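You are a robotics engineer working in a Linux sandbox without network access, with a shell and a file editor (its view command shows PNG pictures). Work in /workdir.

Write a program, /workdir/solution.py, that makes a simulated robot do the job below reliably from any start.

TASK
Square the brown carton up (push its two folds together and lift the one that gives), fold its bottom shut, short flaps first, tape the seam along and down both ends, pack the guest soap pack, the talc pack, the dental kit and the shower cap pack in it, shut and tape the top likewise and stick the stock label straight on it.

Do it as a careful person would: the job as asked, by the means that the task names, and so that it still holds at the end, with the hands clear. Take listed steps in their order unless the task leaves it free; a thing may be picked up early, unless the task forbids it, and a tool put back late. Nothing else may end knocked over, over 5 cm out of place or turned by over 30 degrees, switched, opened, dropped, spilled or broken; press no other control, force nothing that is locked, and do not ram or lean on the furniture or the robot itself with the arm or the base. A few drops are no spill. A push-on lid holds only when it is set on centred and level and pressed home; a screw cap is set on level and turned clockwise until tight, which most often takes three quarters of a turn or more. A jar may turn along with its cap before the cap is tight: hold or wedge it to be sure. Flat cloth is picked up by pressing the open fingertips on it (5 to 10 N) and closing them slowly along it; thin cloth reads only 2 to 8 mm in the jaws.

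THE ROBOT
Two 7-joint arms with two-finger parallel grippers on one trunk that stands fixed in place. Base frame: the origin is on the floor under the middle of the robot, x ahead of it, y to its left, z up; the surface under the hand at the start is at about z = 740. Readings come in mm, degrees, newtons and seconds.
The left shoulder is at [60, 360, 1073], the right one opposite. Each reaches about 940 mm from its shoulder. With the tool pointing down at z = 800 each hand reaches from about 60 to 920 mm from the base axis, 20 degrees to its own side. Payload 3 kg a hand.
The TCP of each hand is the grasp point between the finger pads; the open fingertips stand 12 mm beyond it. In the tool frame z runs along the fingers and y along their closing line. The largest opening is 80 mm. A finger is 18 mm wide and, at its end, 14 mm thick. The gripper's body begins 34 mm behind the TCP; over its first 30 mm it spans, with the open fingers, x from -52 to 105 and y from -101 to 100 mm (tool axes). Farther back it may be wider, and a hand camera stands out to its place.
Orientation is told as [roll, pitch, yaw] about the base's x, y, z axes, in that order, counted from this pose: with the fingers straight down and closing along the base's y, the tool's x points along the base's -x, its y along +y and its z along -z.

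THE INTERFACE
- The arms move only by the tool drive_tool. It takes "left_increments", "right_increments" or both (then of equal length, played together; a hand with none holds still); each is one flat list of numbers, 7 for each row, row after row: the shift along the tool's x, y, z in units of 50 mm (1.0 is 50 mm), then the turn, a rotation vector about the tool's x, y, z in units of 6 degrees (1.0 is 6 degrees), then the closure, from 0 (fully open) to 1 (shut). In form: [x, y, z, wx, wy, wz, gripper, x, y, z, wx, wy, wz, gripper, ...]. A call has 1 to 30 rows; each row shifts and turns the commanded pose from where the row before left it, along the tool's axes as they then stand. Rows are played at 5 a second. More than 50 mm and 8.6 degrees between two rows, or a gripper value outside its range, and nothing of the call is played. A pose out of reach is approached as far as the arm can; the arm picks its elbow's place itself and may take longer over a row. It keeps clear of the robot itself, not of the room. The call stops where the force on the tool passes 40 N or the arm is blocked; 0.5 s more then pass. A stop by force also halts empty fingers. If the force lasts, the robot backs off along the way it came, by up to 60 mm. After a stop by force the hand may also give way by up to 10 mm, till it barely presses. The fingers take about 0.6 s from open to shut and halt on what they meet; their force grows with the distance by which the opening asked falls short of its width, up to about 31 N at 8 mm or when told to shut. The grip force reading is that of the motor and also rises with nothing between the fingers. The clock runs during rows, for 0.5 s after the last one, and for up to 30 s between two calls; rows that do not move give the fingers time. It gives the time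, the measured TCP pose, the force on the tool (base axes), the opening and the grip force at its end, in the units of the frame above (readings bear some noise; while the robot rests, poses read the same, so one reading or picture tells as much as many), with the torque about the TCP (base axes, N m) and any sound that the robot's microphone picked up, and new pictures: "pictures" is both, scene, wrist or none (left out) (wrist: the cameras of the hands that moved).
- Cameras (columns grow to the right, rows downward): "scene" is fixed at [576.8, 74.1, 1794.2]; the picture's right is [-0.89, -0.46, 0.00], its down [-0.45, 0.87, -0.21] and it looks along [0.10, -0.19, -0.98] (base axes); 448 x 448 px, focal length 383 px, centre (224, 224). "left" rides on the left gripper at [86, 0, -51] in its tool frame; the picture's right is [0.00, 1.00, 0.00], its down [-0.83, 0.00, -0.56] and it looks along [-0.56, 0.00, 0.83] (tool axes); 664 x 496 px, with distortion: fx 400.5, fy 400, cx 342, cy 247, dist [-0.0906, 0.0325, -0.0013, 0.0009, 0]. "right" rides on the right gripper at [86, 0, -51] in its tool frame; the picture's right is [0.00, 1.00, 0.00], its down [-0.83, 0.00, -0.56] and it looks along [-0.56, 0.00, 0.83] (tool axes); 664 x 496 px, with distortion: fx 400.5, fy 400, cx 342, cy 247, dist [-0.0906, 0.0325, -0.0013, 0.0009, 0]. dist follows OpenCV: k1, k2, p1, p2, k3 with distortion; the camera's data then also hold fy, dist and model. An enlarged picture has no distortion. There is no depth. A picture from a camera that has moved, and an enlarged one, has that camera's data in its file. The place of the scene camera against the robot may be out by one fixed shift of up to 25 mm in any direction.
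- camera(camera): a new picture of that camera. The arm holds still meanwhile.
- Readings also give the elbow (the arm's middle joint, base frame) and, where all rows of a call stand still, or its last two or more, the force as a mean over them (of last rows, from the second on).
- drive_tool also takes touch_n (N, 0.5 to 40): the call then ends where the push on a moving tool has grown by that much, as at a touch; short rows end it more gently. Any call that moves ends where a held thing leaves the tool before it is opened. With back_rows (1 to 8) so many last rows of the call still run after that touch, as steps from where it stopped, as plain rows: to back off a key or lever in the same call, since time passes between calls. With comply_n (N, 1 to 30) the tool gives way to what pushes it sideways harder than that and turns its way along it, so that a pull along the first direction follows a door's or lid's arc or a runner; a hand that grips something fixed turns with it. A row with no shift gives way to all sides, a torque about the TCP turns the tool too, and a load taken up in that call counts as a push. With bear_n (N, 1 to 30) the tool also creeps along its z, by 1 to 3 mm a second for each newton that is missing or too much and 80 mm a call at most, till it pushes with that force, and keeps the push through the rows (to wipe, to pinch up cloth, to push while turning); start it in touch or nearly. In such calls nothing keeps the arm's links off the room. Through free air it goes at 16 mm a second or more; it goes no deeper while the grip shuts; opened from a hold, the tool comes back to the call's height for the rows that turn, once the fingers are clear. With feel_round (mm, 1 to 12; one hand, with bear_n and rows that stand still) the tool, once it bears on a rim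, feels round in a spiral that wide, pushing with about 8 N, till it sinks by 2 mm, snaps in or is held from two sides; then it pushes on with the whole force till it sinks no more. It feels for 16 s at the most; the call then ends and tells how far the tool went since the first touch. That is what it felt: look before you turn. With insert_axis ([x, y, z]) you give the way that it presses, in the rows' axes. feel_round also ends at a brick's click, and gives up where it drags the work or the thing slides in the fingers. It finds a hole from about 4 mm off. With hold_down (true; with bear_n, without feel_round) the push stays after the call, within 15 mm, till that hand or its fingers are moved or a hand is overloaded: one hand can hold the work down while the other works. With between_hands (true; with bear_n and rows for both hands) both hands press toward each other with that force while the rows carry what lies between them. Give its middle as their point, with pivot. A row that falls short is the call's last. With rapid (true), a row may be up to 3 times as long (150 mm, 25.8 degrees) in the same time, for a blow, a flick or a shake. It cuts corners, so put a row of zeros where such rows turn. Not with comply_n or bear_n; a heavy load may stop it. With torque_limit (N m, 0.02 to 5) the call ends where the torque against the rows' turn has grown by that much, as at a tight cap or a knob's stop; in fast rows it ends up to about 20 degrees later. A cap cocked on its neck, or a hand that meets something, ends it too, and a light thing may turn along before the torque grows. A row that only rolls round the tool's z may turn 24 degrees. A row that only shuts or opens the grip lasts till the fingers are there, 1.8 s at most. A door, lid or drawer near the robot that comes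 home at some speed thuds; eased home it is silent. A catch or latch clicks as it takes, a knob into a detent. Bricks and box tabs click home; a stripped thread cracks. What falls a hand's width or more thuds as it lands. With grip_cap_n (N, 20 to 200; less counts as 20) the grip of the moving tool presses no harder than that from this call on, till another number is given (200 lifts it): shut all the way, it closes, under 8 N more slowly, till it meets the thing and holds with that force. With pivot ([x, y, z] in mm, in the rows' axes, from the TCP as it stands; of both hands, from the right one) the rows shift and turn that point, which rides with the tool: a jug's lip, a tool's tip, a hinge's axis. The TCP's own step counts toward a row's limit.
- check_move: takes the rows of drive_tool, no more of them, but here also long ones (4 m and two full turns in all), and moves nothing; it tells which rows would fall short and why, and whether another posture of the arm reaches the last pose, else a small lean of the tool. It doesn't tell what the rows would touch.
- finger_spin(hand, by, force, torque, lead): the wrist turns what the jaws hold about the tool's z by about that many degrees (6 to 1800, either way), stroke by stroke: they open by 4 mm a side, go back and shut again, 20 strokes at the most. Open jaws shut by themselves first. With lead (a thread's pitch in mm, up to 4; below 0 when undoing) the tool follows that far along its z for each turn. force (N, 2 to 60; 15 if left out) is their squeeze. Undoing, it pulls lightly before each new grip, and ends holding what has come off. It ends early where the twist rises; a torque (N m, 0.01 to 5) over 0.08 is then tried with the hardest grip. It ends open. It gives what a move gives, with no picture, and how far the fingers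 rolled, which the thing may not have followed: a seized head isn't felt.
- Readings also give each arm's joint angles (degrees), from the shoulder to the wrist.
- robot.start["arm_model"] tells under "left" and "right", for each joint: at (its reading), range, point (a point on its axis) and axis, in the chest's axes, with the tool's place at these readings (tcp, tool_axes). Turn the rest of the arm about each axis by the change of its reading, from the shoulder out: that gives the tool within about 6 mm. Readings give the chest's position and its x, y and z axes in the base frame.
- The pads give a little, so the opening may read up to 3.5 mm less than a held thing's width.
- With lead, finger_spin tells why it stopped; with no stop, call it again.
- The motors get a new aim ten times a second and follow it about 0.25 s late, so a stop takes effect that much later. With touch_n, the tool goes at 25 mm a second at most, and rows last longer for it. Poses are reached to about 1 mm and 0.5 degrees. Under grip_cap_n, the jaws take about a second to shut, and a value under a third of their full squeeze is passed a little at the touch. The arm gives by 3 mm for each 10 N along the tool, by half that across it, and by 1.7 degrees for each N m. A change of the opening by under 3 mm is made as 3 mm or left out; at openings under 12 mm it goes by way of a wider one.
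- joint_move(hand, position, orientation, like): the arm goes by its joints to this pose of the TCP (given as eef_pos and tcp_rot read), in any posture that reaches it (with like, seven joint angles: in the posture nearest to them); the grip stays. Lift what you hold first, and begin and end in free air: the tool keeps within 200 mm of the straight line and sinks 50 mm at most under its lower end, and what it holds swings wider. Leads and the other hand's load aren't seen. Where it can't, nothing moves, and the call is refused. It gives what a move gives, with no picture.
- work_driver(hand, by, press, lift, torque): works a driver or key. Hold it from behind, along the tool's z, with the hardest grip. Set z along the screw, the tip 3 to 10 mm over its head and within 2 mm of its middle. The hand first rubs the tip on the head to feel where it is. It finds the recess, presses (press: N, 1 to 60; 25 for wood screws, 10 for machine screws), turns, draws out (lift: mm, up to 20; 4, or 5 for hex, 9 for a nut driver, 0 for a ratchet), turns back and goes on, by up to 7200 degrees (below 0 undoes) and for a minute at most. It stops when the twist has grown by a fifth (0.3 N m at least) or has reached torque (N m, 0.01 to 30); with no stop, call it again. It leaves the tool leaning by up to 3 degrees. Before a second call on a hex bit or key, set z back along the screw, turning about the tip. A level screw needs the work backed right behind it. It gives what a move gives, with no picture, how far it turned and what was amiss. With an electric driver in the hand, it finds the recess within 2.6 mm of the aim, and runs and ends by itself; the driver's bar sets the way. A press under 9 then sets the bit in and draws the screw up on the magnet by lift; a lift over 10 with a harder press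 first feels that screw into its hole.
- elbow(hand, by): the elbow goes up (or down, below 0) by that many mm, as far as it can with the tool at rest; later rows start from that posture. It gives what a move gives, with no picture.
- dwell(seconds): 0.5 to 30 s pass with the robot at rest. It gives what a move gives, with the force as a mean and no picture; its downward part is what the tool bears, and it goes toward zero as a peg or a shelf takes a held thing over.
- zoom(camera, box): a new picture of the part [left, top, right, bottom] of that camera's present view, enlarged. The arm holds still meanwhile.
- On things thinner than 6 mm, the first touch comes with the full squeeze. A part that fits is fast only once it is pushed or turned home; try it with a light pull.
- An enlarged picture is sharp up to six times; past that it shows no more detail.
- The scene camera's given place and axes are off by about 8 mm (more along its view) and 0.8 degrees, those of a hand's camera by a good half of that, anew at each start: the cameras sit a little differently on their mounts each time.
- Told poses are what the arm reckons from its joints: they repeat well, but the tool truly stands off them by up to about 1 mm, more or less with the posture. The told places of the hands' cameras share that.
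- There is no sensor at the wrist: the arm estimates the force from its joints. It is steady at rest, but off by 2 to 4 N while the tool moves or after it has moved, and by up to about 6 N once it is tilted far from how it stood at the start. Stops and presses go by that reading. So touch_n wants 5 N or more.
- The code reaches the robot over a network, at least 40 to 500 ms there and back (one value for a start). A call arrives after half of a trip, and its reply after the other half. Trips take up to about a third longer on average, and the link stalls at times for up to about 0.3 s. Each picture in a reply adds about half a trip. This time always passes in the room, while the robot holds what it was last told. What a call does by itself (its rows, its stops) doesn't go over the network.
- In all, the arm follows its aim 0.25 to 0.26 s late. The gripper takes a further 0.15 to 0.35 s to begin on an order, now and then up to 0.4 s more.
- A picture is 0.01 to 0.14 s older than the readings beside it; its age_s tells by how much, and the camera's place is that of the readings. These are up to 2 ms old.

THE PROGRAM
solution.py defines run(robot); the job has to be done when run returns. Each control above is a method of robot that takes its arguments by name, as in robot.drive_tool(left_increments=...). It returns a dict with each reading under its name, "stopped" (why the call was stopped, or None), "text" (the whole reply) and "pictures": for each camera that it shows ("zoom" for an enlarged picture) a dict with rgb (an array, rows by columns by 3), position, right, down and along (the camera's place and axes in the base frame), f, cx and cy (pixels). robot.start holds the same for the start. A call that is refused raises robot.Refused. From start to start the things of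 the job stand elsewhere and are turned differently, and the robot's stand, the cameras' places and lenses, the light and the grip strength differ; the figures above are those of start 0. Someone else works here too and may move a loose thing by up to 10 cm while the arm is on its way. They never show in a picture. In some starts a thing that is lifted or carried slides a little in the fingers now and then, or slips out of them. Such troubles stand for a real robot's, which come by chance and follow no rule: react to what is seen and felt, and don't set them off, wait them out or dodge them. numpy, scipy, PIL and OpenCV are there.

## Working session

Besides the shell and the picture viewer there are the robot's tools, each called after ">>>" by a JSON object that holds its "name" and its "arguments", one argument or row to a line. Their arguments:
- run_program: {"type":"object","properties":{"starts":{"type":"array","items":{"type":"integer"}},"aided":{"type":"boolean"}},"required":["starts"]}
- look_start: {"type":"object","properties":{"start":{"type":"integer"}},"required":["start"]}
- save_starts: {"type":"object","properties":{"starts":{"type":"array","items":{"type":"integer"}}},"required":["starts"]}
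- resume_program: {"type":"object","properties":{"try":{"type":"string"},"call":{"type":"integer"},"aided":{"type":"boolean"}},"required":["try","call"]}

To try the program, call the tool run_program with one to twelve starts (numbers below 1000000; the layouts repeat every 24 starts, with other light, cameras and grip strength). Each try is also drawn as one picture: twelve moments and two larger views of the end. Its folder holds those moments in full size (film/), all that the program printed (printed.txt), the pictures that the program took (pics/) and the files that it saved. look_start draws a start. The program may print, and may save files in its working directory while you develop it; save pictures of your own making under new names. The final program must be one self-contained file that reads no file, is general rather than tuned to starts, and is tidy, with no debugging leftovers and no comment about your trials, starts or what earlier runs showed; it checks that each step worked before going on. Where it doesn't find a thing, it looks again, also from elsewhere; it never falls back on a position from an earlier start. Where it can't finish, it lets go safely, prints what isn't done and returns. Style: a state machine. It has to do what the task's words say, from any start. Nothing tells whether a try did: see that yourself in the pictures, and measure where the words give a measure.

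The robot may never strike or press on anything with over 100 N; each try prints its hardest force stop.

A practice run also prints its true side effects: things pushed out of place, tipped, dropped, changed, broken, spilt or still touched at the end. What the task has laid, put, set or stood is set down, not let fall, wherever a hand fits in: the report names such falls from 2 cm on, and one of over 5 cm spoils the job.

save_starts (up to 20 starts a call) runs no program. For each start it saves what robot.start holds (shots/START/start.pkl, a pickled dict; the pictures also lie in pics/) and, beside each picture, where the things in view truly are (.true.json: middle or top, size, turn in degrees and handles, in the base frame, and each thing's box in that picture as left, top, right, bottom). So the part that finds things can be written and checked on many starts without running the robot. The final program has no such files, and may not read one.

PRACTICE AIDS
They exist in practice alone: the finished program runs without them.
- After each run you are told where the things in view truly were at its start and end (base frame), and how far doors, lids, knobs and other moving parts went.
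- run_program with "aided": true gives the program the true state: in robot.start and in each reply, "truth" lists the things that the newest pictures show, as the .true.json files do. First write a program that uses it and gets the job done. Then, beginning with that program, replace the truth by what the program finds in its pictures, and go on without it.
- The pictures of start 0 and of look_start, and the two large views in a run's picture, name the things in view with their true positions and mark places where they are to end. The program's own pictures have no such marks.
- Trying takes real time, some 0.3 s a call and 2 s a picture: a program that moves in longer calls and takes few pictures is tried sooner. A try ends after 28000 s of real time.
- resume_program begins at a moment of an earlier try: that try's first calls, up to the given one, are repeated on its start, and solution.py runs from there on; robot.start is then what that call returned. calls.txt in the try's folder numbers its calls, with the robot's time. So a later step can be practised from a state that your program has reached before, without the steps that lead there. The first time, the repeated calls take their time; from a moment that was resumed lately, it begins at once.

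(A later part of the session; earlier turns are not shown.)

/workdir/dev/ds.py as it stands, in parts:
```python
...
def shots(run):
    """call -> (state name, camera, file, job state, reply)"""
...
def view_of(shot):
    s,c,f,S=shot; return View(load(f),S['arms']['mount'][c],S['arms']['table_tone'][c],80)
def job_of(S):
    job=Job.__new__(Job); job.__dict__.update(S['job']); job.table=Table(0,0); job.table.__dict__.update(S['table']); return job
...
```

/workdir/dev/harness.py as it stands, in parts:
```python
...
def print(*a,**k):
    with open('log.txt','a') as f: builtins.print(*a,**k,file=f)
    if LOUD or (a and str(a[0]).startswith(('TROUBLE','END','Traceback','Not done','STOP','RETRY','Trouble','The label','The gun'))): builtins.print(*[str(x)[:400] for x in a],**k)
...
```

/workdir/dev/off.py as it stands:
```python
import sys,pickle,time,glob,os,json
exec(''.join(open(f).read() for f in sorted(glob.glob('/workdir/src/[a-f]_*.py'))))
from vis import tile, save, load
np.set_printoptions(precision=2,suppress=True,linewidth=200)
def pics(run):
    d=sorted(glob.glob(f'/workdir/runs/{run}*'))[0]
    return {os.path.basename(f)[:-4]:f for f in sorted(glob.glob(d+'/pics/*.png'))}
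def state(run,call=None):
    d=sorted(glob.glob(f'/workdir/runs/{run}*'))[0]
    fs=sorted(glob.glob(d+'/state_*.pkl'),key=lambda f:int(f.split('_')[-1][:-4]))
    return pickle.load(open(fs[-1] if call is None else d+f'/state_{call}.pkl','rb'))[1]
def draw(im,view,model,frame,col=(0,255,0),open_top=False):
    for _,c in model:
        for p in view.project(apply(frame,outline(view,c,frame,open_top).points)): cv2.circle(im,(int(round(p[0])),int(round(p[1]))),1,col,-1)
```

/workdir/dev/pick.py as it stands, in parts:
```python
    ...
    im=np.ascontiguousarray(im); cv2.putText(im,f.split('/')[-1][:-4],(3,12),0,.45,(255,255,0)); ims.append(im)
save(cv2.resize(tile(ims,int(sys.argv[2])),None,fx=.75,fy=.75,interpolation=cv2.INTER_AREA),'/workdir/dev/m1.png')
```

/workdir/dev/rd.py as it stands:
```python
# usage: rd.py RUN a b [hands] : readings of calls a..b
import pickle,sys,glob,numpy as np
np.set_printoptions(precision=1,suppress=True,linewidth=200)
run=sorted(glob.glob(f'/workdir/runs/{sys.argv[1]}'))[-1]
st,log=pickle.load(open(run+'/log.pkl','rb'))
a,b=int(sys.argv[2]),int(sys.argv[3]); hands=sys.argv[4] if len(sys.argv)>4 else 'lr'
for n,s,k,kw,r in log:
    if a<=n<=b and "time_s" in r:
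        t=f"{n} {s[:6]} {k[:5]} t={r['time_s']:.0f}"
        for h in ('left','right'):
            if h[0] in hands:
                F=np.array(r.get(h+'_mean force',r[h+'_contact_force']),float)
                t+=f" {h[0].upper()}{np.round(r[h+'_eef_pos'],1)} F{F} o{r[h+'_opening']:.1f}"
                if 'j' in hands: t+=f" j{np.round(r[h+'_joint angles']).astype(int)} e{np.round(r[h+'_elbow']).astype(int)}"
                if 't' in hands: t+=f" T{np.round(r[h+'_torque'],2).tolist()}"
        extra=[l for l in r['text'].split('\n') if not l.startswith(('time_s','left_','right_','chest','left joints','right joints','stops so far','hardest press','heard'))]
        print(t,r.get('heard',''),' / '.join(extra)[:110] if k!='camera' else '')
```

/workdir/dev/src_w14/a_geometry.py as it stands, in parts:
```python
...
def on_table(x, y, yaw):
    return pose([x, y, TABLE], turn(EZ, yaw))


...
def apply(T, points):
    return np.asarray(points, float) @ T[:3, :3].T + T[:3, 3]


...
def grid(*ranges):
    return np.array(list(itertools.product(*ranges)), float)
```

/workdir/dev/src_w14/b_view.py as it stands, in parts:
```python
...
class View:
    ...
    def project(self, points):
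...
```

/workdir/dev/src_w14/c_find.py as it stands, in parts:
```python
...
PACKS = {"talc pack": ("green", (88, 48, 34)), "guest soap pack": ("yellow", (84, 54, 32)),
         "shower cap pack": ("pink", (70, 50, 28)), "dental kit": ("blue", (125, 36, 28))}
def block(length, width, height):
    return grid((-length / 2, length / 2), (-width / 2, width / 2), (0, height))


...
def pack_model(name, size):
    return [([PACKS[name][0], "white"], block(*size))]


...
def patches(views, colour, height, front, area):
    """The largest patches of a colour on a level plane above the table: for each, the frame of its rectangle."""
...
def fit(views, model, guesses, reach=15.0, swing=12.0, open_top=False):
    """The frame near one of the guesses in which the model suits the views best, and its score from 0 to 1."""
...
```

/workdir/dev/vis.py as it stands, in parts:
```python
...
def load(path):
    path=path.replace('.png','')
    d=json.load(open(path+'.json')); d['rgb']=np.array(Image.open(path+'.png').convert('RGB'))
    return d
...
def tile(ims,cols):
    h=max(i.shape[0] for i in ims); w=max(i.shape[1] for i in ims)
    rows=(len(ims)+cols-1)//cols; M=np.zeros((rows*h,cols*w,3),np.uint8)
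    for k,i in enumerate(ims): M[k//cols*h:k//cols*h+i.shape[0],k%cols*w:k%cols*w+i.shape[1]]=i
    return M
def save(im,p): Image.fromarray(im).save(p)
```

```bash
cd /workdir; cat src/b_view.py src/c_find.py
```

```text
# ---------------------------------------------------------------- pictures

CAMERA_AT = np.array([86.0, 0.0, -51.0])
CAMERA_AXES = np.array([EY, unit([-0.83, 0, -0.56]), unit([-0.56, 0, 0.83])])
TONE = np.array([[1, -1, 0], [0, -1, 1], [0, 0.3, 0]], np.float32)
COLOURS = {name: np.array(tone) for name, tone in {
    "light": (0, 0, 0.02), "shade": (0, 0, -0.16), "white": (-0.05, 0.16, 0.05), "dark": (0, 0.24, -0.27),
    "card": (0.14, -0.11, -0.14), "orange": (0.32, -0.45, -0.14), "yellow": (0.09, -0.8, 0),
    "green": (-0.58, -0.26, -0.06), "blue": (-0.5, 0.55, -0.13), "pink": (0.3, 0.3, -0.05)}.items()}
PAD = np.array([[9, 39.6, 10.1], [9, 49.0, 10.0], [9, 48.9, -5.3], [-9, 48.9, -5.0], [-9, 40.8, -4.8]])
PADS_IN_VIEW = np.array([0.0, 38.0, 92.0])


class Edges:
    """The edges of a model, cut into pieces of three points each."""

    def __init__(self, segments, piece=20.0):
        points, ways = [], []
        for a, b in np.asarray(segments, float):
            count = max(1, round(np.linalg.norm(b - a) / piece))
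            shares = (np.arange(3 * count) + 0.5) / (3 * count)
            points += list(a + np.outer(shares, b - a))
            ways += [unit(b - a)] * (3 * count)
        self.points, self.ways = np.array(points), np.array(ways)


class View:
    """A picture of a hand's camera.

    Its tone is red over green, blue over green and brightness, as logarithms, counted from the table's tone.
    """

    def __init__(self, picture, mount=np.eye(4), table=0.0, opening=None):
        told = pose(picture["position"], np.column_stack([picture[k] for k in ("right", "down", "along")]))
        self.pose = told @ mount
        self.place = self.pose[:3, 3]
        self.focus = np.array([picture["f"], picture["fy"]])
        self.centre = np.array([picture["cx"], picture["cy"]]) - 0.5
        self.distortion = picture["dist"]
        light = np.log(cv2.GaussianBlur(picture["rgb"].astype(np.float32), (0, 0), 0.8) + 12)
        self.tone = light @ TONE.T - np.float32(table)
        self.clear = np.ones(light.shape[:2], np.float32)
        self.smooth = {}
        if opening is not None:
            self.hide_fingers(told @ inverse(pose(CAMERA_AT, CAMERA_AXES.T)), opening)

    def hide_fingers(self, tool, opening):
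        for side in (-1, 1):
            corners = [[x, side * (opening / 2 + y), z] for x in (-12, 12)
                       for y, z in ((-2, 14), (16, 14), (-2, -10), (19, -10), (10, -40), (36, -40))]
            self.hide(apply(tool, corners))

    def hide(self, points):
        """Leaves out what lies behind the hull of these points."""
        outline = cv2.convexHull(np.round(self.project(points)).clip(-5000, 5000).astype(np.int32))
        cv2.fillConvexPoly(self.clear, outline, 0.0)

    def project(self, points):
        local = (np.asarray(points, float) - self.place) @ self.pose[:3, :3]
        depth = np.maximum(local[..., 2], 5.0)
        x, y = local[..., 0] / depth, local[..., 1] / depth
        k1, k2, p1, p2, k3 = self.distortion
        r = np.minimum(x * x + y * y, 2.0)
        gain = 1 + r * (k1 + r * (k2 + r * k3))
        return np.stack([x * gain + 2 * p1 * x * y + p2 * (r + 2 * x * x),
                         y * gain + 2 * p2 * x * y + p1 * (r + 2 * y * y)], -1) * self.focus + self.centre

    @staticmethod
    def sample(image, pixels):
        """The image at these pixels (rows by columns by 2); zero outside it."""
        return cv2.remap(image, pixels.astype(np.float32), None, cv2.INTER_LINEAR)

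    def tones(self, points):
        """The tone at these points (rows by columns by 3), and whether they are in view."""
        pixels = self.project(points)
        return self.sample(self.tone, pixels), self.sample(self.clear, pixels) > 0.99

    def steps(self, points, ways, width):
        """For each piece of each of several placed models: the step in tone across it, and whether it is in view."""
        if width not in self.smooth:
            self.smooth[width] = cv2.GaussianBlur(self.tone, (0, 0), width / 2)
        pixels = self.project(points)
        along = self.project(points + ways) - pixels
        across = along[..., ::-1] * (width, -width) / (np.linalg.norm(along, axis=-1, keepdims=True) + 1e-9)
        step = self.sample(self.smooth[width], pixels + across) - self.sample(self.smooth[width], pixels - across)
        seen = np.minimum(self.sample(self.clear, pixels + across), self.sample(self.clear, pixels - across))
        return (step.reshape(len(points), -1, 3, 3).mean(axis=2),
                seen.reshape(len(points), -1, 3).min(axis=2) > 0.99)


def find_mount(pictures):
    """How a hand's camera truly sits against its told place, from the pads of the open fingers in its pictures."""
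    local = dict(position=CAMERA_AT, right=CAMERA_AXES[0], down=CAMERA_AXES[1], along=CAMERA_AXES[2])
    views = [View({**picture, **local}) for picture in pictures]
    mirrored = (PAD * (1, -1, 1))[::-1]
    edges = Edges([pair for pad in (PAD, mirrored) for pair in zip(pad, pad[1:])], piece=6)
    points, ways = (edges.points - CAMERA_AT) @ CAMERA_AXES.T, edges.ways @ CAMERA_AXES.T
    best = np.zeros(4)
    stages = [(14, 24, 21, 0, 7), (3, 6, 9, 0, 4), (1.2, 3, 7, 0.6, 3)] + [(0.4, 1.2, 5, 0.3, 1.5)] * 3
    for reach, depth, count, roll, width in stages:
        span = np.linspace(-1, 1, count)
        tries = best + grid(reach * span, reach * span, depth * span, np.unique(np.linspace(-roll, roll, 5)))
        rolls = Rotation.from_euler("z", tries[:, 3:], degrees=True).as_matrix()
        placed = (points - tries[:, None, :3]) @ rolls @ CAMERA_AXES + CAMERA_AT
        score = sum(np.tanh(6 * view.steps(placed, ways @ rolls @ CAMERA_AXES, width)[0][..., 2]).mean(axis=1)
                    for view in views)
        best = tries[np.argmax(score)]
    return pose(best[:3], turn(EZ, best[3]))


def find_table_tone(views):
    """The tone of the bare table where it is well lit: its hue is the commonest there, but for the carton's."""
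    strip = grid(range(600, 780, 10), range(-750, 320, 10), [TABLE])[None]
    tones = np.concatenate([tone[seen] for tone, seen in (view.tones(strip) for view in views)])

    def like(hue, within=0.05):
        return np.linalg.norm(tones[:, :2] - hue, axis=1) < within

    hue = max(tones[::5, :2], key=lambda hue: like(hue).sum() - 4 * like(hue - COLOURS["card"][:2]).sum())
    bare = tones[like(hue, 0.09)]
    low, high = np.percentile(bare[:, 2], (30, 80))
    return np.median(bare[(bare[:, 2] >= low) & (bare[:, 2] <= high)], axis=0)


def find_table_edge(views, start, way, breadth):
    """How far from start, along way, the table begins; or the view begins, if the table's edge is out of it."""
    depths = np.arange(0, 360, 3)
    points = start + depths[:, None, None] * way + np.outer(np.arange(0, breadth, 10), np.cross(EZ, way))
    tones, seen = zip(*(view.tones(points) for view in views))
    light = np.ma.array(np.array(tones)[..., 2], mask=~np.array(seen)).mean(axis=0)
    rise = np.ma.median(light[4:] - light[:-4], axis=1)
    return float(depths[2 + rise.argmax()] if rise.max() > 0.06 else depths[np.argmax(light.count(axis=1) > 0)])


def find_squint(sightings):
    """The turn of a camera about the finger pads that makes its sightings of things from two sides agree.

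    A sighting is a pair of a view and the place of the thing in it.
    """
    def turned(angles):
        return tip_pose(PADS_IN_VIEW, Rotation.from_euler("xy", angles, degrees=True).as_matrix(), PADS_IN_VIEW)

    def place(view, seen_at, angles):
        camera = view.pose @ turned(angles)
        ray = camera[:3, :3] @ apply(inverse(view.pose), seen_at)
        return (camera[:3, 3] + ray * (seen_at[2] - camera[2, 3]) / ray[2])[:2]

    def misses(angles):
        return np.concatenate([place(*one, angles) - place(*other, angles) for one, other in sightings] + [angles])

    return turned(least_squares(misses, np.zeros(2), loss="soft_l1", f_scale=2).x)


# ---------------------------------------------------------------- finding things

PACKS = {"talc pack": ("green", (88, 48, 34)), "guest soap pack": ("yellow", (84, 54, 32)),
         "shower cap pack": ("pink", (70, 50, 28)), "dental kit": ("blue", (125, 36, 28))}


def block(length, width, height):
    return grid((-length / 2, length / 2), (-width / 2, width / 2), (0, height))


def drum(x, y, radius, *heights):
    return np.array([[x + radius * cos(a), y + radius * sin(a), z] for a in range(0, 360, 20) for z in heights])


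# A model is a list of convex parts: the colours along a part's outline, and its corners in the thing's frame.
FLAT_CARTON = [(["card"], np.vstack([grid((-127, 127), [107], (0, 7)), grid((-127, 127), [-257], (4, 11))]))]
WALL_ANGLES = (0, 12, 18, 24, 36, 48, 60, 72, 90)
GUN = [(["blue"], drum(33.5, 10, 37, 53)), (["orange"], drum(33.5, 10, 54, 5, 53)),
       (["blue"], grid((-152, -20), (-28, -7), (14, 44)))]
UPTURNED_GUN = [(["shade", "light"], np.array([[-41, -17, 54], [-41, 37, 54], [142, 62, 54], [66, -17, 54]])),
                (["orange"], drum(33.5, -10, 54, 0, 48)[20:]), (["blue"], grid((-152, -41), (7, 28), (11, 41)))]
FEEDER = [(["light"], grid((-57, 57), (-38, 38), [75])), (["dark"], grid((-28, 82), (-59, 59), (0, 74)))]


def pack_model(name, size):
    return [([PACKS[name][0], "white"], block(*size))]


def tube_model(angle):
    """The carton on its side, with its short walls raised by this angle."""
    bottom = grid((-127, 127), (-113, 113), [0])
    top = bottom + [0, -150 * cos(angle), 7 + 150 * sin(angle)]
    return [(["card"], np.vstack([bottom, top]))] if angle else FLAT_CARTON


def nearest_colour(tones):
    distances = [((tones - tone) ** 2).sum(axis=-1) for tone in COLOURS.values()]
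    return np.array(list(COLOURS))[np.argmin(distances, axis=0)]


def colour_share(views, points, *colours):
    """The share of these points that show one of the colours, in the view in which it is largest."""
    return max(np.mean(seen & np.isin(nearest_colour(tones), colours))
               for tones, seen in (view.tones(points[None]) for view in views))


def patches(views, colour, height, front, area):
    """The largest patches of a colour on a level plane above the table: for each, the frame of its rectangle."""
    xs, ys = np.arange(front - 30, 1020, 3), np.arange(-900, 520, 3)
    points = grid(xs, [0], [TABLE + height])[:, None] + np.outer(ys, EY)
    found = []
    for view in views:
        tones, seen = view.tones(points)
        mask = np.uint8(seen & (nearest_colour(cv2.blur(tones, (3, 3))) == colour))
        mask = cv2.morphologyEx(mask, cv2.MORPH_OPEN, np.ones((3, 3)))
        mask = cv2.morphologyEx(mask, cv2.MORPH_CLOSE, np.ones((7, 7)))
        for outline in cv2.findContours(mask, cv2.RETR_EXTERNAL, cv2.CHAIN_APPROX_SIMPLE)[0]:
            share = 9 * cv2.contourArea(outline) / area
            corners = cv2.boxPoints(cv2.minAreaRect(outline))[:, ::-1] * 3 + (xs[0], ys[0])
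            long_side = max(corners[1] - corners[0], corners[2] - corners[1], key=np.linalg.norm)
            if 0.2 < share < 4:
                yaw = math.degrees(math.atan2(long_side[1], long_side[0]))
                found.append((abs(math.log(share)), on_table(*corners.mean(axis=0), yaw)))
    kept = []
    for _, frame in sorted(found, key=lambda item: item[0]):
        if all(gap(frame, other)[0] > 25 for other in kept):
            kept.append(frame)
    return kept[:4]


def outline(view, corners, frame, open_top):
    """The edges that bound a convex part in a view; of an open-topped part only those that reach the table."""
    order = cv2.convexHull(view.project(apply(frame, corners)).astype(np.float32), returnPoints=False).ravel()
    segments = zip(corners[order], corners[np.roll(order, -1)])
    return Edges([(a, b) for a, b in segments if not open_top or min(a[2], b[2]) < 1])


def rate(views, model, frame, shifts, size, open_top):
    """How well the model's outlines lie on edges in the views, for several small shifts and turns of its frame."""
    rotations = frame[:3, :3] @ Rotation.from_euler("z", shifts[:, 2:], degrees=True).as_matrix()
    places = frame[:3, 3] + shifts[:, :2] @ frame[:3, :2].T
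    total, count = np.zeros(len(shifts)), np.zeros(len(shifts))
    for view in views:
        width = max(1.5, round(0.8 * size * view.focus[0] / np.linalg.norm(view.place - frame[:3, 3])))
        for colours, corners in model:
            edges = outline(view, corners, frame, open_top)
            step, seen = view.steps(edges.points @ rotations.transpose(0, 2, 1) + places[:, None],
                                    edges.ways @ rotations.transpose(0, 2, 1), width)
            fitting = np.tanh(np.max([-step @ unit(COLOURS[colour]) for colour in colours], axis=0) / 0.1)
            strength = np.tanh(np.linalg.norm(step, axis=-1) / 0.15)
            total += (seen * (fitting + strength) / 2).sum(axis=1)
            count += seen.sum(axis=1)
    return total / (count + 4)


def fit(views, model, guesses, reach=15.0, swing=12.0, open_top=False):
    """The frame near one of the guesses in which the model suits the views best, and its score from 0 to 1."""
    radius = np.linalg.norm(np.vstack([corners for _, corners in model])[:, :2], axis=1).max()
    size, frames, score = min(12.0, reach / 3), guesses, 0.0
    while frames and size > 0.4:
        span, angle = np.arange(-reach, reach + 0.01, size), math.degrees(size / radius)
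        shifts = grid(span, span, np.linspace(-swing, swing, 2 * math.ceil(swing / angle) + 1))
        scores = np.array([rate(views, model, frame, shifts, size, open_top) for frame in frames])
        which, best = np.unravel_index(scores.argmax(), scores.shape)
        frames, score = [frames[which] @ pose([*shifts[best, :2], 0], turn(EZ, shifts[best, 2]))], scores.max()
        size, reach, swing = size / 2, size * 1.5, angle * 1.5
    return (frames[0] if frames else None), score


def find_pack(views, front, name, *known):
    """A pack's frame, its size as it lies, and the score."""
    colour, (length, width, height) = PACKS[name]
    best = None, None, 0.0
    for size in ((length, width, height), (length, height, width), (width, height, length)):
        guesses = patches(views, colour, size[2] * 0.7, front, size[0] * size[1])
        frame, score = fit(views, pack_model(name, size), guesses + list(known), swing=20)
        if score > best[2] + 0.05:
            best = frame, size, score
    return best


def find_flat_carton(views, front, *known):
    guesses = [on_table(*frame[:2, 3], wrap(yaw_of(frame) + 90, 180)) @ pose(75 * EY)
               for frame in patches(views, "card", 8, front, 364 * 254)]
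    return fit(views, FLAT_CARTON, guesses + list(known), reach=36)


def find_gun(views, front, *known):
    """The gun's frame on the table, whether it lies upside down, and the score."""
    rolls = patches(views, "orange", 45, front, 11000)
    found = []
    for model, roll_at, side, dullness in ((GUN, (33.5, 10, 0), -1, 0), (UPTURNED_GUN, (45, -25, 0), 1, 0.1)):
        def handle_share(frame):
            return colour_share(views, apply(frame, grid(range(-140, -45, 5), (14 * side, 21 * side), [42])), "blue")

        guesses = [max((on_table(*roll[:2, 3], yaw) @ inverse(pose(roll_at)) for yaw in range(0, 360, 3)),
                       key=handle_share) for roll in rolls]
        frame, score = fit(views, model, guesses + list(known), reach=27, swing=12)
        found.append((frame, model is UPTURNED_GUN, score + dullness if score and handle_share(frame) > 0.4 else 0.0))
    return max(found, key=lambda option: option[-1])


def find_slip(view, gun):
    """How the gun has slipped from this frame in the fingers, and the score: its handle looks wider where it rose."""
    ends, shares = np.array([[-72, -17.5, 41], [-112, -17.5, 41]]), np.linspace(0, 1, 30)[:, None]
    edges, scores = [], []
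    for side in (-1, 1):
        edge = ends + 12 * side * EY
        for span, width in ((np.arange(-14, 14, 0.4), 4), (np.arange(-1, 1, 0.05), 2)):
            lines = edge + grid(0.6 * span, span)[..., None] * EY
            points = lines[:, :1] + shares * (lines[:, 1:] - lines[:, :1])
            step, _ = view.steps(apply(gun, points), -side * gun[:3, 0], width)
            score = np.tanh(step @ unit(COLOURS["blue"]) / 0.3).mean(axis=1)
            edge = lines[score.argmax()]
        edges.append(edge)
        scores.append(score.max())
    camera = apply(inverse(gun), view.place)
    near, far = camera + ((edges[0] + edges[1]) / 2 - camera) * 21 / (edges[1] - edges[0])[:, 1:2]
    slope = (far[2] - near[2]) / (near[0] - far[0])
    place = [-30, 0, near[2] - slope * (-30 - near[0])]
    return tip_pose(place, turn(EY, math.degrees(math.atan(slope))), [-30, 0, 41]), min(scores)


def find_slide(view, gun):
    """How far the gun has slid forward from this frame in the fingers, by the rear edge of its side plate."""
    slides = np.arange(-3, 37, 0.5)
    edges = grid([-38], np.linspace(10, 17, 9), [4]) + slides[:, None, None] * EX
    step, _ = view.steps(apply(gun, edges), -gun[:3, 1], 3)
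    score = np.tanh(step @ unit(COLOURS["orange"]) / 0.25).mean(axis=1)
    return slides[score.argmax()] if score.max() > 0.55 else 0.0


def find_roll(views, spots):
    """The middle of the gun's roll, however the gun lies: among these spots, where most views show its colour."""
    votes = sum(seen & (nearest_colour(tones) == "orange") for tones, seen in (view.tones(spots) for view in views))
    likely = spots[(votes >= 2) & (votes >= np.sort(votes, axis=None)[-40])]
    if not len(likely):
        return None
    near = np.linalg.norm(likely[:, None] - likely[::len(likely) // 300 + 1], axis=2) < 80
    return likely[near[:, near.sum(axis=0).argmax()]].mean(axis=0)


def find_feeder(views, front, *known):
    guesses = [on_table(*frame[:2, 3], yaw) @ pose(-27 * EX)
               for frame in patches(views, "dark", 55, front, 14000) for yaw in range(-60, 61, 30)]
    return fit(views, FEEDER, guesses + list(known), reach=36, swing=16)


def sightings(views, models):
    """Of the things that both of two views show well: where each view has them."""
    pairs = []
    for model, frame in models:
        middle = np.vstack([corners for _, corners in model]).mean(axis=0)
        fits = [fit([view], model, [frame], 9, 3) for view in views]
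        if all(score > 0.5 for _, score in fits):
            pairs.append([(view, apply(seen, middle)) for view, (seen, _) in zip(views, fits)])
    return pairs
```

```bash
cd /workdir/dev; cat ds.py tp.py; python3 - <<'EOF'
import sys
sys.argv=['x']
from ds import *
for run in ('095_start46','095_start32'):
    S=shots(run)
    print(run,[(s[0],s[1],s[2]) if not isinstance(s,dict) else s for s in S if 232<=s[0]<=250 or 715<=s[0]<=726 or 269<=s[0]<=280 or 340<=s[0]<=346][:30])
EOF
```

```text
from off import *
def shots(run):
    """call -> (state name, camera, file, job state, reply)"""
    d=f'/workdir/runs/{run}'; st,log=pickle.load(open(d+'/log.pkl','rb'))
    fs=[f for f in sorted(glob.glob(d+'/pics/*.png'),key=lambda f:int(f.split('/')[-1].split('_')[0])) if not os.path.basename(f).startswith('000_')]
    cams=[(n,s,kw['camera'],r) for n,s,k,kw,r in log if k=='camera']
    calls=sorted(int(f.split('_')[-1][:-4]) for f in glob.glob(d+'/state_*.pkl')); out={}
    for (n,s,c,r),f in zip(cams,fs):
        k=max(k for k in calls if k<n) if s!='survey' else calls[1]
        out[n]=(s,c,f,pickle.load(open(d+f'/state_{k}.pkl','rb'))[1])
    return out
def view_of(shot):
    s,c,f,S=shot; return View(load(f),S['arms']['mount'][c],S['arms']['table_tone'][c],80)
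def job_of(S):
    job=Job.__new__(Job); job.__dict__.update(S['job']); job.table=Table(0,0); job.table.__dict__.update(S['table']); return job
def looks(run):
    P=shots(run)
    for n,a in P.items():
        b=P.get(n+1)
        if b and a[1]=='left' and b[1]=='right' and a[0]!='survey':
            job=job_of(a[3]); V=[view_of(a),view_of(b)]
            if a[0] in('check_standing','check_flip'): job.shape='open'
            if a[0]=='check_flip': job.bottom_up=False
            model = {"flat": FLAT_CARTON}.get(job.shape) or [(["card"], block(*((157, 227) if job.across else (227, 157)), job.rim))]
            if a[0]=='size_up': model=tube_model(90); job.shape='tube'
            job.carton,sc=fit(V,model,[job.carton],36,12,job.shape=='open')
            yield a[0],n,job,V,[a[2],b[2]]
from ds import *
P=shots('093_start33')
for n,a in P.items():
    if 27<n<100 and a[0]=='clear_space':
        job=job_of(a[3]); out=''
        for hide in (0,1):
            v=view_of(a)
            if hide: v.hide(apply(job.table.feeder,grid((-60,0),(-42,42),[75])))
            for size in ((125,36,28),(125,28,36)):
                f,s=fit([v],pack_model('dental kit',size),[on_table(770,18,169)],swing=20); out+=f' {f[:2,3].round()} {s:.2f}'
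            out+=' |'
        print(n,out)Traceback (most recent call last):
  File "<stdin>", line 6, in <module>
TypeError: 'int' object is not subscriptable
```

```bash
cd /workdir/dev; cat off.py; cat > tq.py <<'EOF'
from ds import *
ims=[]
def draw(a,name,known,sizes):
    job=job_of(a[3]); v=view_of(a); im=np.ascontiguousarray(load(a[2])['rgb']); out=''
    for hide in (0,1):
        if hide: v.hide(apply(job.table.feeder,grid((-60,0),(-42,42),[75])))
        for size,col in zip(sizes,((255,0,0),(0,255,255),(255,0,255))):
            g=patches([v],PACKS[name][0],size[2]*.7,job.table.front,size[0]*size[1])
            f,s=fit([v],pack_model(name,size),g+[known],swing=20); out+=f' {f[:2,3].round()} {s:.2f}'
            if hide:
                px=v.project(apply(f,block(*size))); cv2.polylines(im,[cv2.convexHull(px.round().astype(np.int32))],True,col,1)
        out+=' |'
    im[v.clear<.5]//=2
    print(name,out); ims.append(im)
def S(name):
    l,w,h=PACKS[name][1]; return ((l,w,h),(l,h,w),(w,h,l))
P=shots('095_start46')
ks=[n for n in P if P[n][0]=='pack']
draw(P[[n for n in ks if n>301][0]],'talc pack',on_table(819,361,34),S('talc pack'))
k=[n for n in ks if n>715]
draw(P[k[0]],'guest soap pack',on_table(563,420,30),S('guest soap pack'))
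draw(P[k[1]],'guest soap pack',on_table(563,420,30),S('guest soap pack'))
P=shots('095_start32')
ks=[n for n in P if P[n][0]=='pack']
draw(P[[n for n in ks if n>340][0]],'shower cap pack',on_table(638,166,31),S('shower cap pack'))
save(tile(ims,2),'/workdir/dev/m1.png')
EOF
python3 tq.py
```

```text
import sys,pickle,time,glob,os,json
exec(''.join(open(f).read() for f in sorted(glob.glob('/workdir/src/[a-f]_*.py'))))
from vis import tile, save, load
np.set_printoptions(precision=2,suppress=True,linewidth=200)
def pics(run):
    d=sorted(glob.glob(f'/workdir/runs/{run}*'))[0]
    return {os.path.basename(f)[:-4]:f for f in sorted(glob.glob(d+'/pics/*.png'))}
def state(run,call=None):
    d=sorted(glob.glob(f'/workdir/runs/{run}*'))[0]
    fs=sorted(glob.glob(d+'/state_*.pkl'),key=lambda f:int(f.split('_')[-1][:-4]))
    return pickle.load(open(fs[-1] if call is None else d+f'/state_{call}.pkl','rb'))[1]
def draw(im,view,model,frame,col=(0,255,0),open_top=False):
    for _,c in model:
        for p in view.project(apply(frame,outline(view,c,frame,open_top).points)): cv2.circle(im,(int(round(p[0])),int(round(p[1]))),1,col,-1)
talc pack  [823. 361.] 0.53 [823. 369.] 0.49 [798. 396.] 0.40 | [823. 361.] 0.53 [823. 369.] 0.49 [798. 396.] 0.40 |
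guest soap pack  [562. 419.] 0.57 [564. 415.] 0.54 [576. 424.] 0.65 | [562. 419.] 0.57 [564. 415.] 0.54 [576. 424.] 0.65 |
guest soap pack  [563. 419.] 0.65 [564. 418.] 0.49 [579. 423.] 0.58 | [563. 419.] 0.65 [564. 418.] 0.49 [579. 423.] 0.58 |
shower cap pack  [637. 166.] 0.50 [656. 203.] 0.32 [663. 199.] 0.36 | [637. 166.] 0.50 [656. 203.] 0.32 [663. 199.] 0.36 |
```

View /workdir/dev/m1.png

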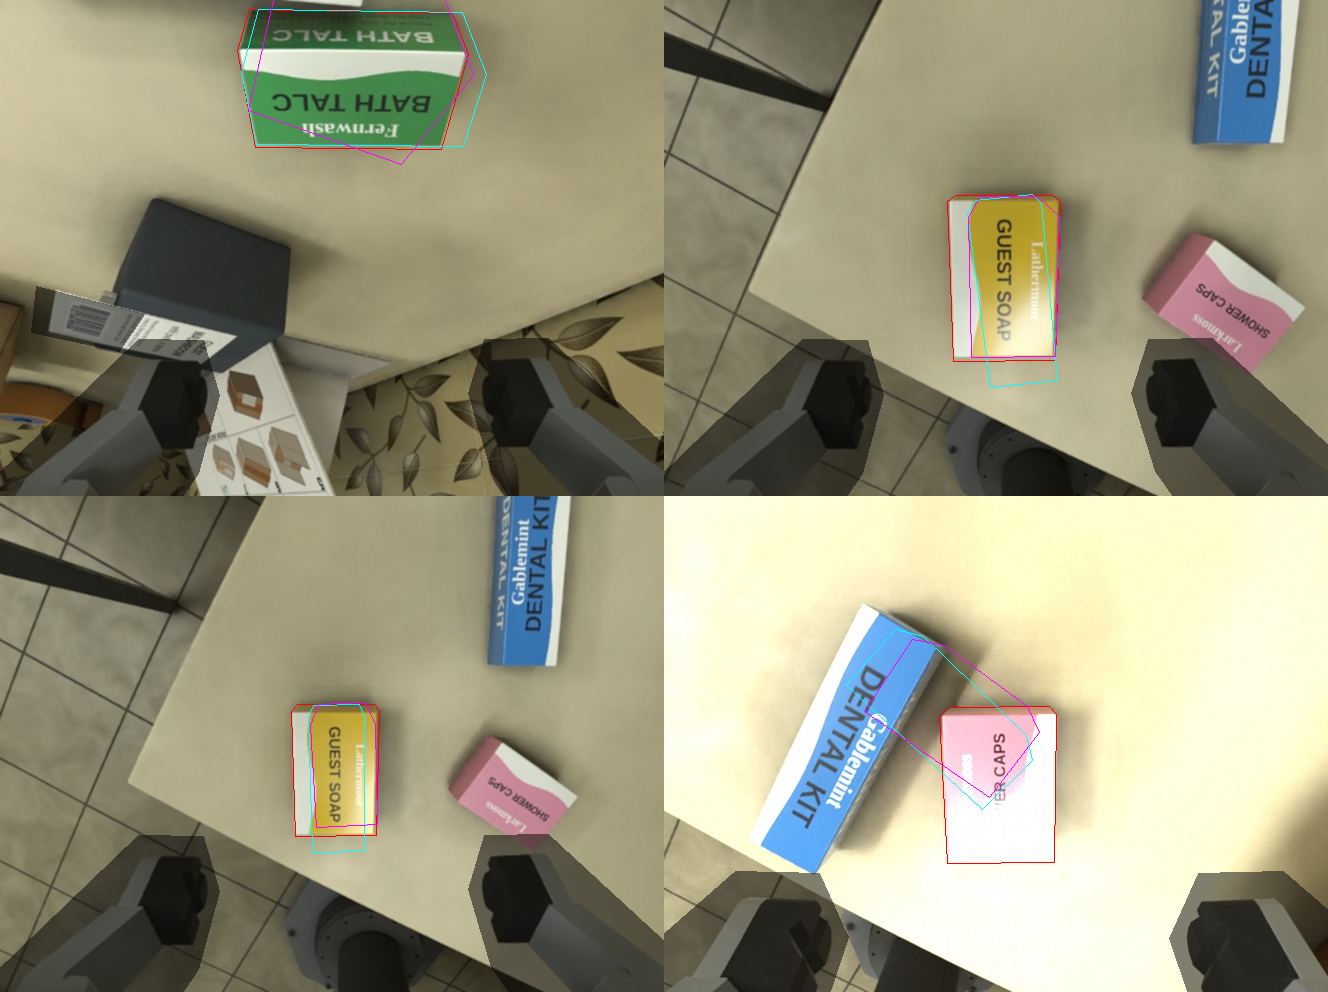

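```bash
cd /workdir; F='s/ true c[^]]*] h[^]]*]//g; s/ roller [^]]*]//g; s/  fits [0-9. ]*//g; s/ tal=.*//'; sed "$F" runs/095_start43/log.txt | cut -c1-600 | head -24; cd dev; python3 rd.py 095_start43 114 128 r | cut -c1-230;  python3 rd.py 095_start43 165 218 r | cut -c1-230; cat ../runs/095_start43/calls.txt | sed -n '208,214p' | cut -c1-200
```

```text
[survey 0]    front 424.0 left 453.0 Q [ 554. -170.] W [ 564. -200.] 10; brown  [1.9 0.2] 0.5 blue t [ 3.5 -2.3] -0.6 stock  [3.8 2.1] -0.3 talc p [0.7 3.3] 0.4 guest  [ 2.8 -0.7] -0.3 shower [1.3 0.7] 0.3 dental [0.8 1. ] 0.0
[clear_space 6]  pack gues [622.  -0.] 101 (84, 54, 32) s=0.63[clear_space 16]  pack gues [588.  19.] 99 (84, 54, 32) s=0.76[clear_space 26][drag 26]C [ 545. -194.] 19 s=0.56 a=0 e=[0.2 0.4] 0.5 W=2 B[0 -0 . .] T[0 -0 . 0] t0
[drag 38]C [ 555. -169.] 2 s=0.57 a=0 e=[2.5 0.8] -0.3 W=2 B[0 -0 . 0] T[0 -0 . .] t0
[square 41] between_hands=22.073 between_hands=22.073 between_hands=28.791 between_hands=4.946[set_walls 50][size_up 64]C [ 556. -171.] 2 s=0.46 a=90  W=91.9 B[0 -0 . 0] T[0 -0 . 0] 
[stand_up 67] between_hands=2.611 between_hands=12.402[check_standing 74]C [ 559. -174.] 3 s=0.55 a=90 e=[ 2.6 -3.4] 1.2 W=90.1 B[0 -0 0 0] T[0 -0 . .] t90
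 flap_edges=0.121[fold_short 78][check_short_flaps 84]C [ 559. -177.] 3 s=0.56 a=90 e=[ 2.8 -3.8] 0.7 W=91.1 B[87 86 0 0] T[0 -0 . .] t90
 shows=1.000 shows=1.000 flap_edges=0.447[turn_carton 87][check_place 95]C [ 571. -199.] 10 s=0.56 a=90 e=[4.5 1.2] -0.0 W=89.1 B[87 . -0 0] T[. . 0 0] t90
[fold_long 98][take_gun 115]  gun [ 707. -528.] 3 s=0.81[tape 124]
    #125 R p=[ 684. -487.  804.] e=[0. 0. 0.] F=[-2.5 -0.4 -0.6] o=0.0  stopped in row 5 (right hand): the held thing left the tool; the commanded pose is now the measured oneTrouble in tape: stopped in row 5 (right hand): the held thing left the tool; the commanded pose is now the measured one
[recover 125][check_gun 131]  gun [ 717. -488.] -19 s=0.76[fetch_gun 133][check_gun 142]  gun [ 704. -531.] 2 s=0.80[check_tape 144]C [ 566. -200.] 12 s=0.53 a=90 e=[ 3.7 -1.4] 2.2 W=88.9 B[88 . 53 53] T[. . 1 1] t90
[check_place 147]C [ 565. -200.] 11 s=0.53 a=90 e=[ 3.5 -0.7] 1.1 W=88.9 B[88 . 53 53] T[. . 1 1] t90
[fold_long 150][take_gun 166]  gun [ 702. -531.] 2 s=0.80[tape 175] slip -4.8 s=0.51 slide 0.0 slip 1.7 s=0.64 slide 2.0 slip 0.8 s=0.72 slide -1.5
    #210 R p=[ 327. -275. 1024.] e=[0. 0. 0.] F=[-2.5 -5.  -3.1] o=0.0 riprip, riprip, rip, rip, riprip, snap, thud stopped in row 3 (right hand): the held thing left the tool; the commanded pose is now the measured oneTrouble in tape: stopped in row 3 (right hand): the held thing left the tool; the commanded pose is now the measured one
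[recover 210][check_gun 216]  gun [ 710. -538.] 3 s=0.00  gun [733. -61.] 14 s=0.00  gun [662. 102.] 20 s=0.00  gun [580. 217.] 107 s=0.00  gun [ 734. -548.] -4 s=0.00  gun [ 748. -494.] -14 s=0.00[rake_gun 233]C [ 567. -199.] 13 s=0.58 a=90 e=[ 3.8 -1.7] 1.0 W=88.6 B[90 90 90 90] T[. . 1 1] t90
 roll [ 643.9 -183.2  917.9]Trouble in rake_gun: the gun's roll is out of sight or out of reach
[recover 246][check_gun 252]  gun [ 689. -557.] 15 s=0.00  gun [663. -14.] 11 s=0.00  gun [662.  91.] 16 s=0.00  gun [581. 215.] 106 s=0.49  gun [ 683. -567.] 12 s=0.00  gun [ 747. -497.] -10 s=0.00[rake_gun 269]C [ 567. -199.] 13 s=0.56 a=90 e=[ 3.8 -1.7] 0.9 W=88.6 B[90 90 90 90] T[. . 1 1] t90
 roll [ 644.9 -184.4  917.4]Trouble in rake_gun: the gun's roll is out of sight or out of reach
[recover 282][check_gun 288]  gun [ 692. -497.] 18 s=0.00  gun [656. -15.] 12 s=0.00  gun [666.  93.] 16 s=0.00  gun [569. 231.] 110 s=0.00  gun [ 673. -510.] 16 s=0.00  gun [ 747. -493.] -16 s=0.00[rake_gun 305]C [ 567. -199.] 13 s=0.57 a=90 e=[ 3.8 -1.7] 1.0 W=88.6 B[90 90 90 90] T[. . 1 1] t90
 roll [ 645.3 -182.8  917.7]Trouble in rake_gun: the gun's roll is out of sight or out of reach
[recover 318][check_gun 324]  gun [ 713. -533.] 0 s=0.00  gun [733. -61.] 15 s=0.00  gun [668.  99.] 18 s=0.00  gun [580. 215.] 107 s=0.49  gun [ 743. -553.] -10 s=0.00  gun [ 749. -493.] -9 s=0.00[rake_gun 341]C [ 567. -199.] 13 s=0.56 a=90 e=[ 3.8 -1.7] 1.2 W=88.6 B[90 90 90 90] T[. . 1 1] t90
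 roll [ 646.9 -181.8  917.5]Trouble in rake_gun: the gun's roll is out of sight or out of reach
[recover 354][check_gun 360]  gun [ 724. -535.] -2 s=0.00  gun [733. -61.] 14 s=0.00  gun [667.  97.] 17 s=0.00  gun [581. 217.] 107 s=0.51  gun [ 696. -527.] -8 s=0.00  gun [ 750. -500.] -11 s=0.00[rake_gun 377]C [ 567. -199.] 13 s=0.55 a=90 e=[ 3.8 -1.7] 0.8 W=88.6 B[90 90 90 90] T[. . 1 1] t90
 roll [ 645.1 -182.7  917.9]Trouble in rake_gun: the gun's roll is out of sight or out of reach
[recover 390][check_gun 396]  gun [ 730. -514.] -15 s=0.00  gun [725. -25.] -14 s=0.00  gun [665.  96.] 17 s=0.00  gun [581. 217.] 107 s=0.51  gun [ 737. -525.] -10 s=0.00  gun [ 750. -500.] -5 s=0.00[rake_gun 413]C [ 567. -199.] 13 s=0.53 a=90 e=[ 3.8 -1.7] 1.4 W=88.6 B[90 90 90 90] T[. . 1 1] t90
114 fold_l drive t=272 R[ 628.4 -522.5 1056. ] F[-0.9 -1.2  0. ] o64.1  
115 fold_l drive t=274 R[ 628.4 -522.6 1056.1] F[-1.1 -1.3  0.1] o64.1  
116 take_g drive t=278 R[ 657.1 -531.4  989.4] F[-1.9  0.3 -0.2] o79.9  
118 take_g drive t=279 R[ 671.4 -547.9  971.2] F[-2.7 -0.8 -0.5] o79.9  
119 take_g drive t=281 R[ 670.4 -547.8  811. ] F[-1.5 -0.7 -0.9] o56.2  
120 take_g drive t=283 R[ 670.9 -547.9  770.6] F[-1.2  0.7  0.4] o56.2  
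121 take_g drive t=285 R[ 670.5 -547.8  770.8] F[-1.1  0.6  0.4] o22.0  
122 take_g drive t=287 R[ 670.4 -547.8  771. ] F[-1.1  0.5  0.1] o27.0  
123 take_g drive t=288 R[ 685.3 -546.7  771.3] F[-0.7  0.2 -1. ] o27.0  
124 take_g drive t=290 R[ 685.3 -546.4  771.1] F[-0.8  0.8  0.5] o22.0  
125 tape drive t=292 R[ 683.6 -487.   804.5] F[-2.5 -0.4 -0.6] o0.0  stopped in row 5 (right hand): the held thing left the tool; the commanded pose is now the measured one
126 recove drive t=294 R[ 683.5 -487.   804.7] F[-2.4 -0.3 -0.5] o11.9  
127 recove drive t=295 R[ 684.  -489.9  824.6] F[-1.9 -0.7 -1. ] o11.9  
128 recove drive t=297 R[ 683.9 -489.9 1030.2] F[-3.1 -0.4 -1.5] o11.9  
165 fold_l drive t=354 R[ 629.  -522.5 1056.1] F[-2.1  0.1 -0.4] o64.1  
166 fold_l drive t=356 R[ 629.  -522.4 1056.2] F[-2.2  0.2 -0.5] o64.1  
167 take_g drive t=360 R[ 653.  -530.9  989.2] F[-1.3  0.2  0.5] o79.9  
169 take_g drive t=361 R[ 665.6 -550.4  971. ] F[-1.8 -0.8  0.7] o79.9  
170 take_g drive t=363 R[ 666.1 -549.4  811.2] F[-2.6  0.6  0. ] o55.8  
171 take_g drive t=365 R[ 666.  -549.   770.8] F[-2.3 -0.1 -0.1] o55.8  
172 take_g drive t=367 R[ 665.6 -549.   770.8] F[-2.5 -0.2  0.2] o22.0  
173 take_g drive t=368 R[ 665.6 -548.9  770.9] F[-2.7  0.3  0. ] o27.0  
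174 take_g drive t=370 R[ 680.8 -547.9  770.8] F[-2.6  0.3  0.7] o27.0  
175 take_g drive t=372 R[ 681.  -548.3  770.9] F[-2.6  0.1  0.3] o22.0  
176 tape drive t=378 R[ 767.8 -302.3 1021.9] F[-2.  -4.4 -5.6] o22.0  
177 tape drive t=380 R[ 765.2 -290.7 1041.6] F[-1.  -3.6 -5.1] o22.0  
178 tape drive t=381 R[ 734.9 -168.  1040. ] F[-2.1 -4.4 -6. ] o21.6  
180 tape drive t=384 R[ 733.7 -190.2 1039.3] F[-1.5 -3.7 -6.7] o21.6  
181 tape drive t=386 R[ 725.4 -191.9 1039. ] F[-2.2 -3.7 -5.3] o21.6  
182 tape drive t=387 R[ 724.  -192.7 1039.3] F[-0.8 -4.5 -4.9] o21.6  
183 tape drive t=388 R[ 723.5 -192.6 1039.4] F[ 0.6 -4.1 -5. ] o22.0  
184 tape drive t=389 R[ 724.1 -192.7 1038.6] F[ 1.2 -4.8 -5. ] o22.0  
185 tape drive t=390 R[ 723.9 -192.9 1038.6] F[ 2.  -3.8 -4.7] o22.0  
186 tape drive t=392 R[ 724.3 -192.  1037.8] F[ 2.5 -3.1 -4.5] o22.0 rip 
187 tape drive t=393 R[ 724.  -192.1 1037.1] F[ 2.8 -3.  -4.4] o22.0  
188 tape drive t=396 R[ 724.2 -192.7 1065.4] F[ 2.4 -2.9 -5.8] o22.0 rip 
189 tape drive t=397 R[ 724.  -192.8 1065. ] F[ 3.2 -2.5 -6. ] o22.3 rip 
190 tape drive t=402 R[ 674.6 -201.9 1109.6] F[-0.8 -4.8 -6.2] o21.6  
192 tape drive t=403 R[ 675.9 -208.  1109.9] F[-1.3 -4.2 -5.1] o21.6  
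193 tape drive t=404 R[ 675.6 -208.1 1105. ] F[-1.  -3.5 -4.8] o21.6  
194 tape drive t=406 R[ 675.8 -208.3 1102.2] F[-0.6 -4.4  1.3] o21.6 rip 
195 tape drive t=407 R[ 675.9 -208.3 1102. ] F[-0.5 -4.8  4.8] o21.6  
196 tape drive t=408 R[ 676.  -208.4 1101.8] F[-0.3 -5.2  7.5] o21.6  
197 tape drive t=411 R[ 604.2 -221.2 1101.3] F[ 0.5 -4.6  7. ] o21.6 rip, rip 
198 tape drive t=416 R[ 603.7 -221.  1101.3] F[ 0.2 -3.5  7. ] o21.6  
199 tape drive t=417 R[ 603.8 -221.1 1101.3] F[-0.1 -3.9  7. ] o21.6  
200 tape drive t=418 R[ 603.8 -221.1 1101.3] F[-0.1 -4.   7. ] o21.6  
201 tape drive t=420 R[ 603.7 -221.1 1101.3] F[-0.  -4.   6.8] o21.6  
202 tape drive t=421 R[ 603.6 -221.2 1101.3] F[-0.  -4.1  6.8] o21.6  
203 tape drive t=422 R[ 603.6 -221.2 1101.3] F[-0.  -4.1  6.7] o21.6  
204 tape drive t=423 R[ 603.6 -221.3 1101.3] F[ 0.  -4.2  6.7] o21.6  
205 tape drive t=429 R[ 401.  -261.2 1084.6] F[-1.2 -5.5  1.8] o21.6 rip, rip, rip, rip 
206 tape drive t=435 R[ 315.3 -278.8 1024.9] F[-1.4 -4.6 -4.7] o21.6  
208 tape drive t=436 R[ 317.6 -277.1 1024.1] F[-2.5 -4.2 -5.3] o21.6  
209 tape drive t=438 R[ 324.  -275.3 1023.9] F[-4.3 -5.5 -5. ] o21.6  
210 tape drive t=439 R[ 327.2 -275.  1023.7] F[-2.5 -5.  -3.1] o0.0 rip, snap, thud stopped in row 3 (right hand): the held thing left the tool; the commanded pose is now the measured one
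211 recove drive t=441 R[ 327.2 -274.9 1023.7] F[-1.1 -4.  -1.6] o11.9  
212 recove drive t=442 R[ 331.5 -294.9 1023.6] F[-1.8 -3.9 -2.6] o11.9  
213 recove drive t=443 R[ 332.4 -294.5 1030.1] F[-1.3 -4.8 -1.8] o11.9  
214 recove drive t=444 R[ 332.3 -294.5 1030. ] F[-1.3 -4.8 -1.8] o11.9  
215 recove drive t=446 R[ 332.4 -294.4 1030. ] F[-1.3 -4.9 -2.1] o11.9  
216 recove drive t=447 R[ 332.4 -294.5 1030. ] F[-1.4 -5.1 -2.2] o11.9  
217 check_ drive t=451 R[ 651.4 -531.3  990.6] F[-3.4 -1.  -0.3] o79.9  
208 436.0 s drive_tool
209 437.5 s drive_tool
210 439.1 s drive_tool
211 440.7 s drive_tool
212 442.1 s drive_tool
213 443.0 s drive_tool
214 444.2 s drive_tool
```

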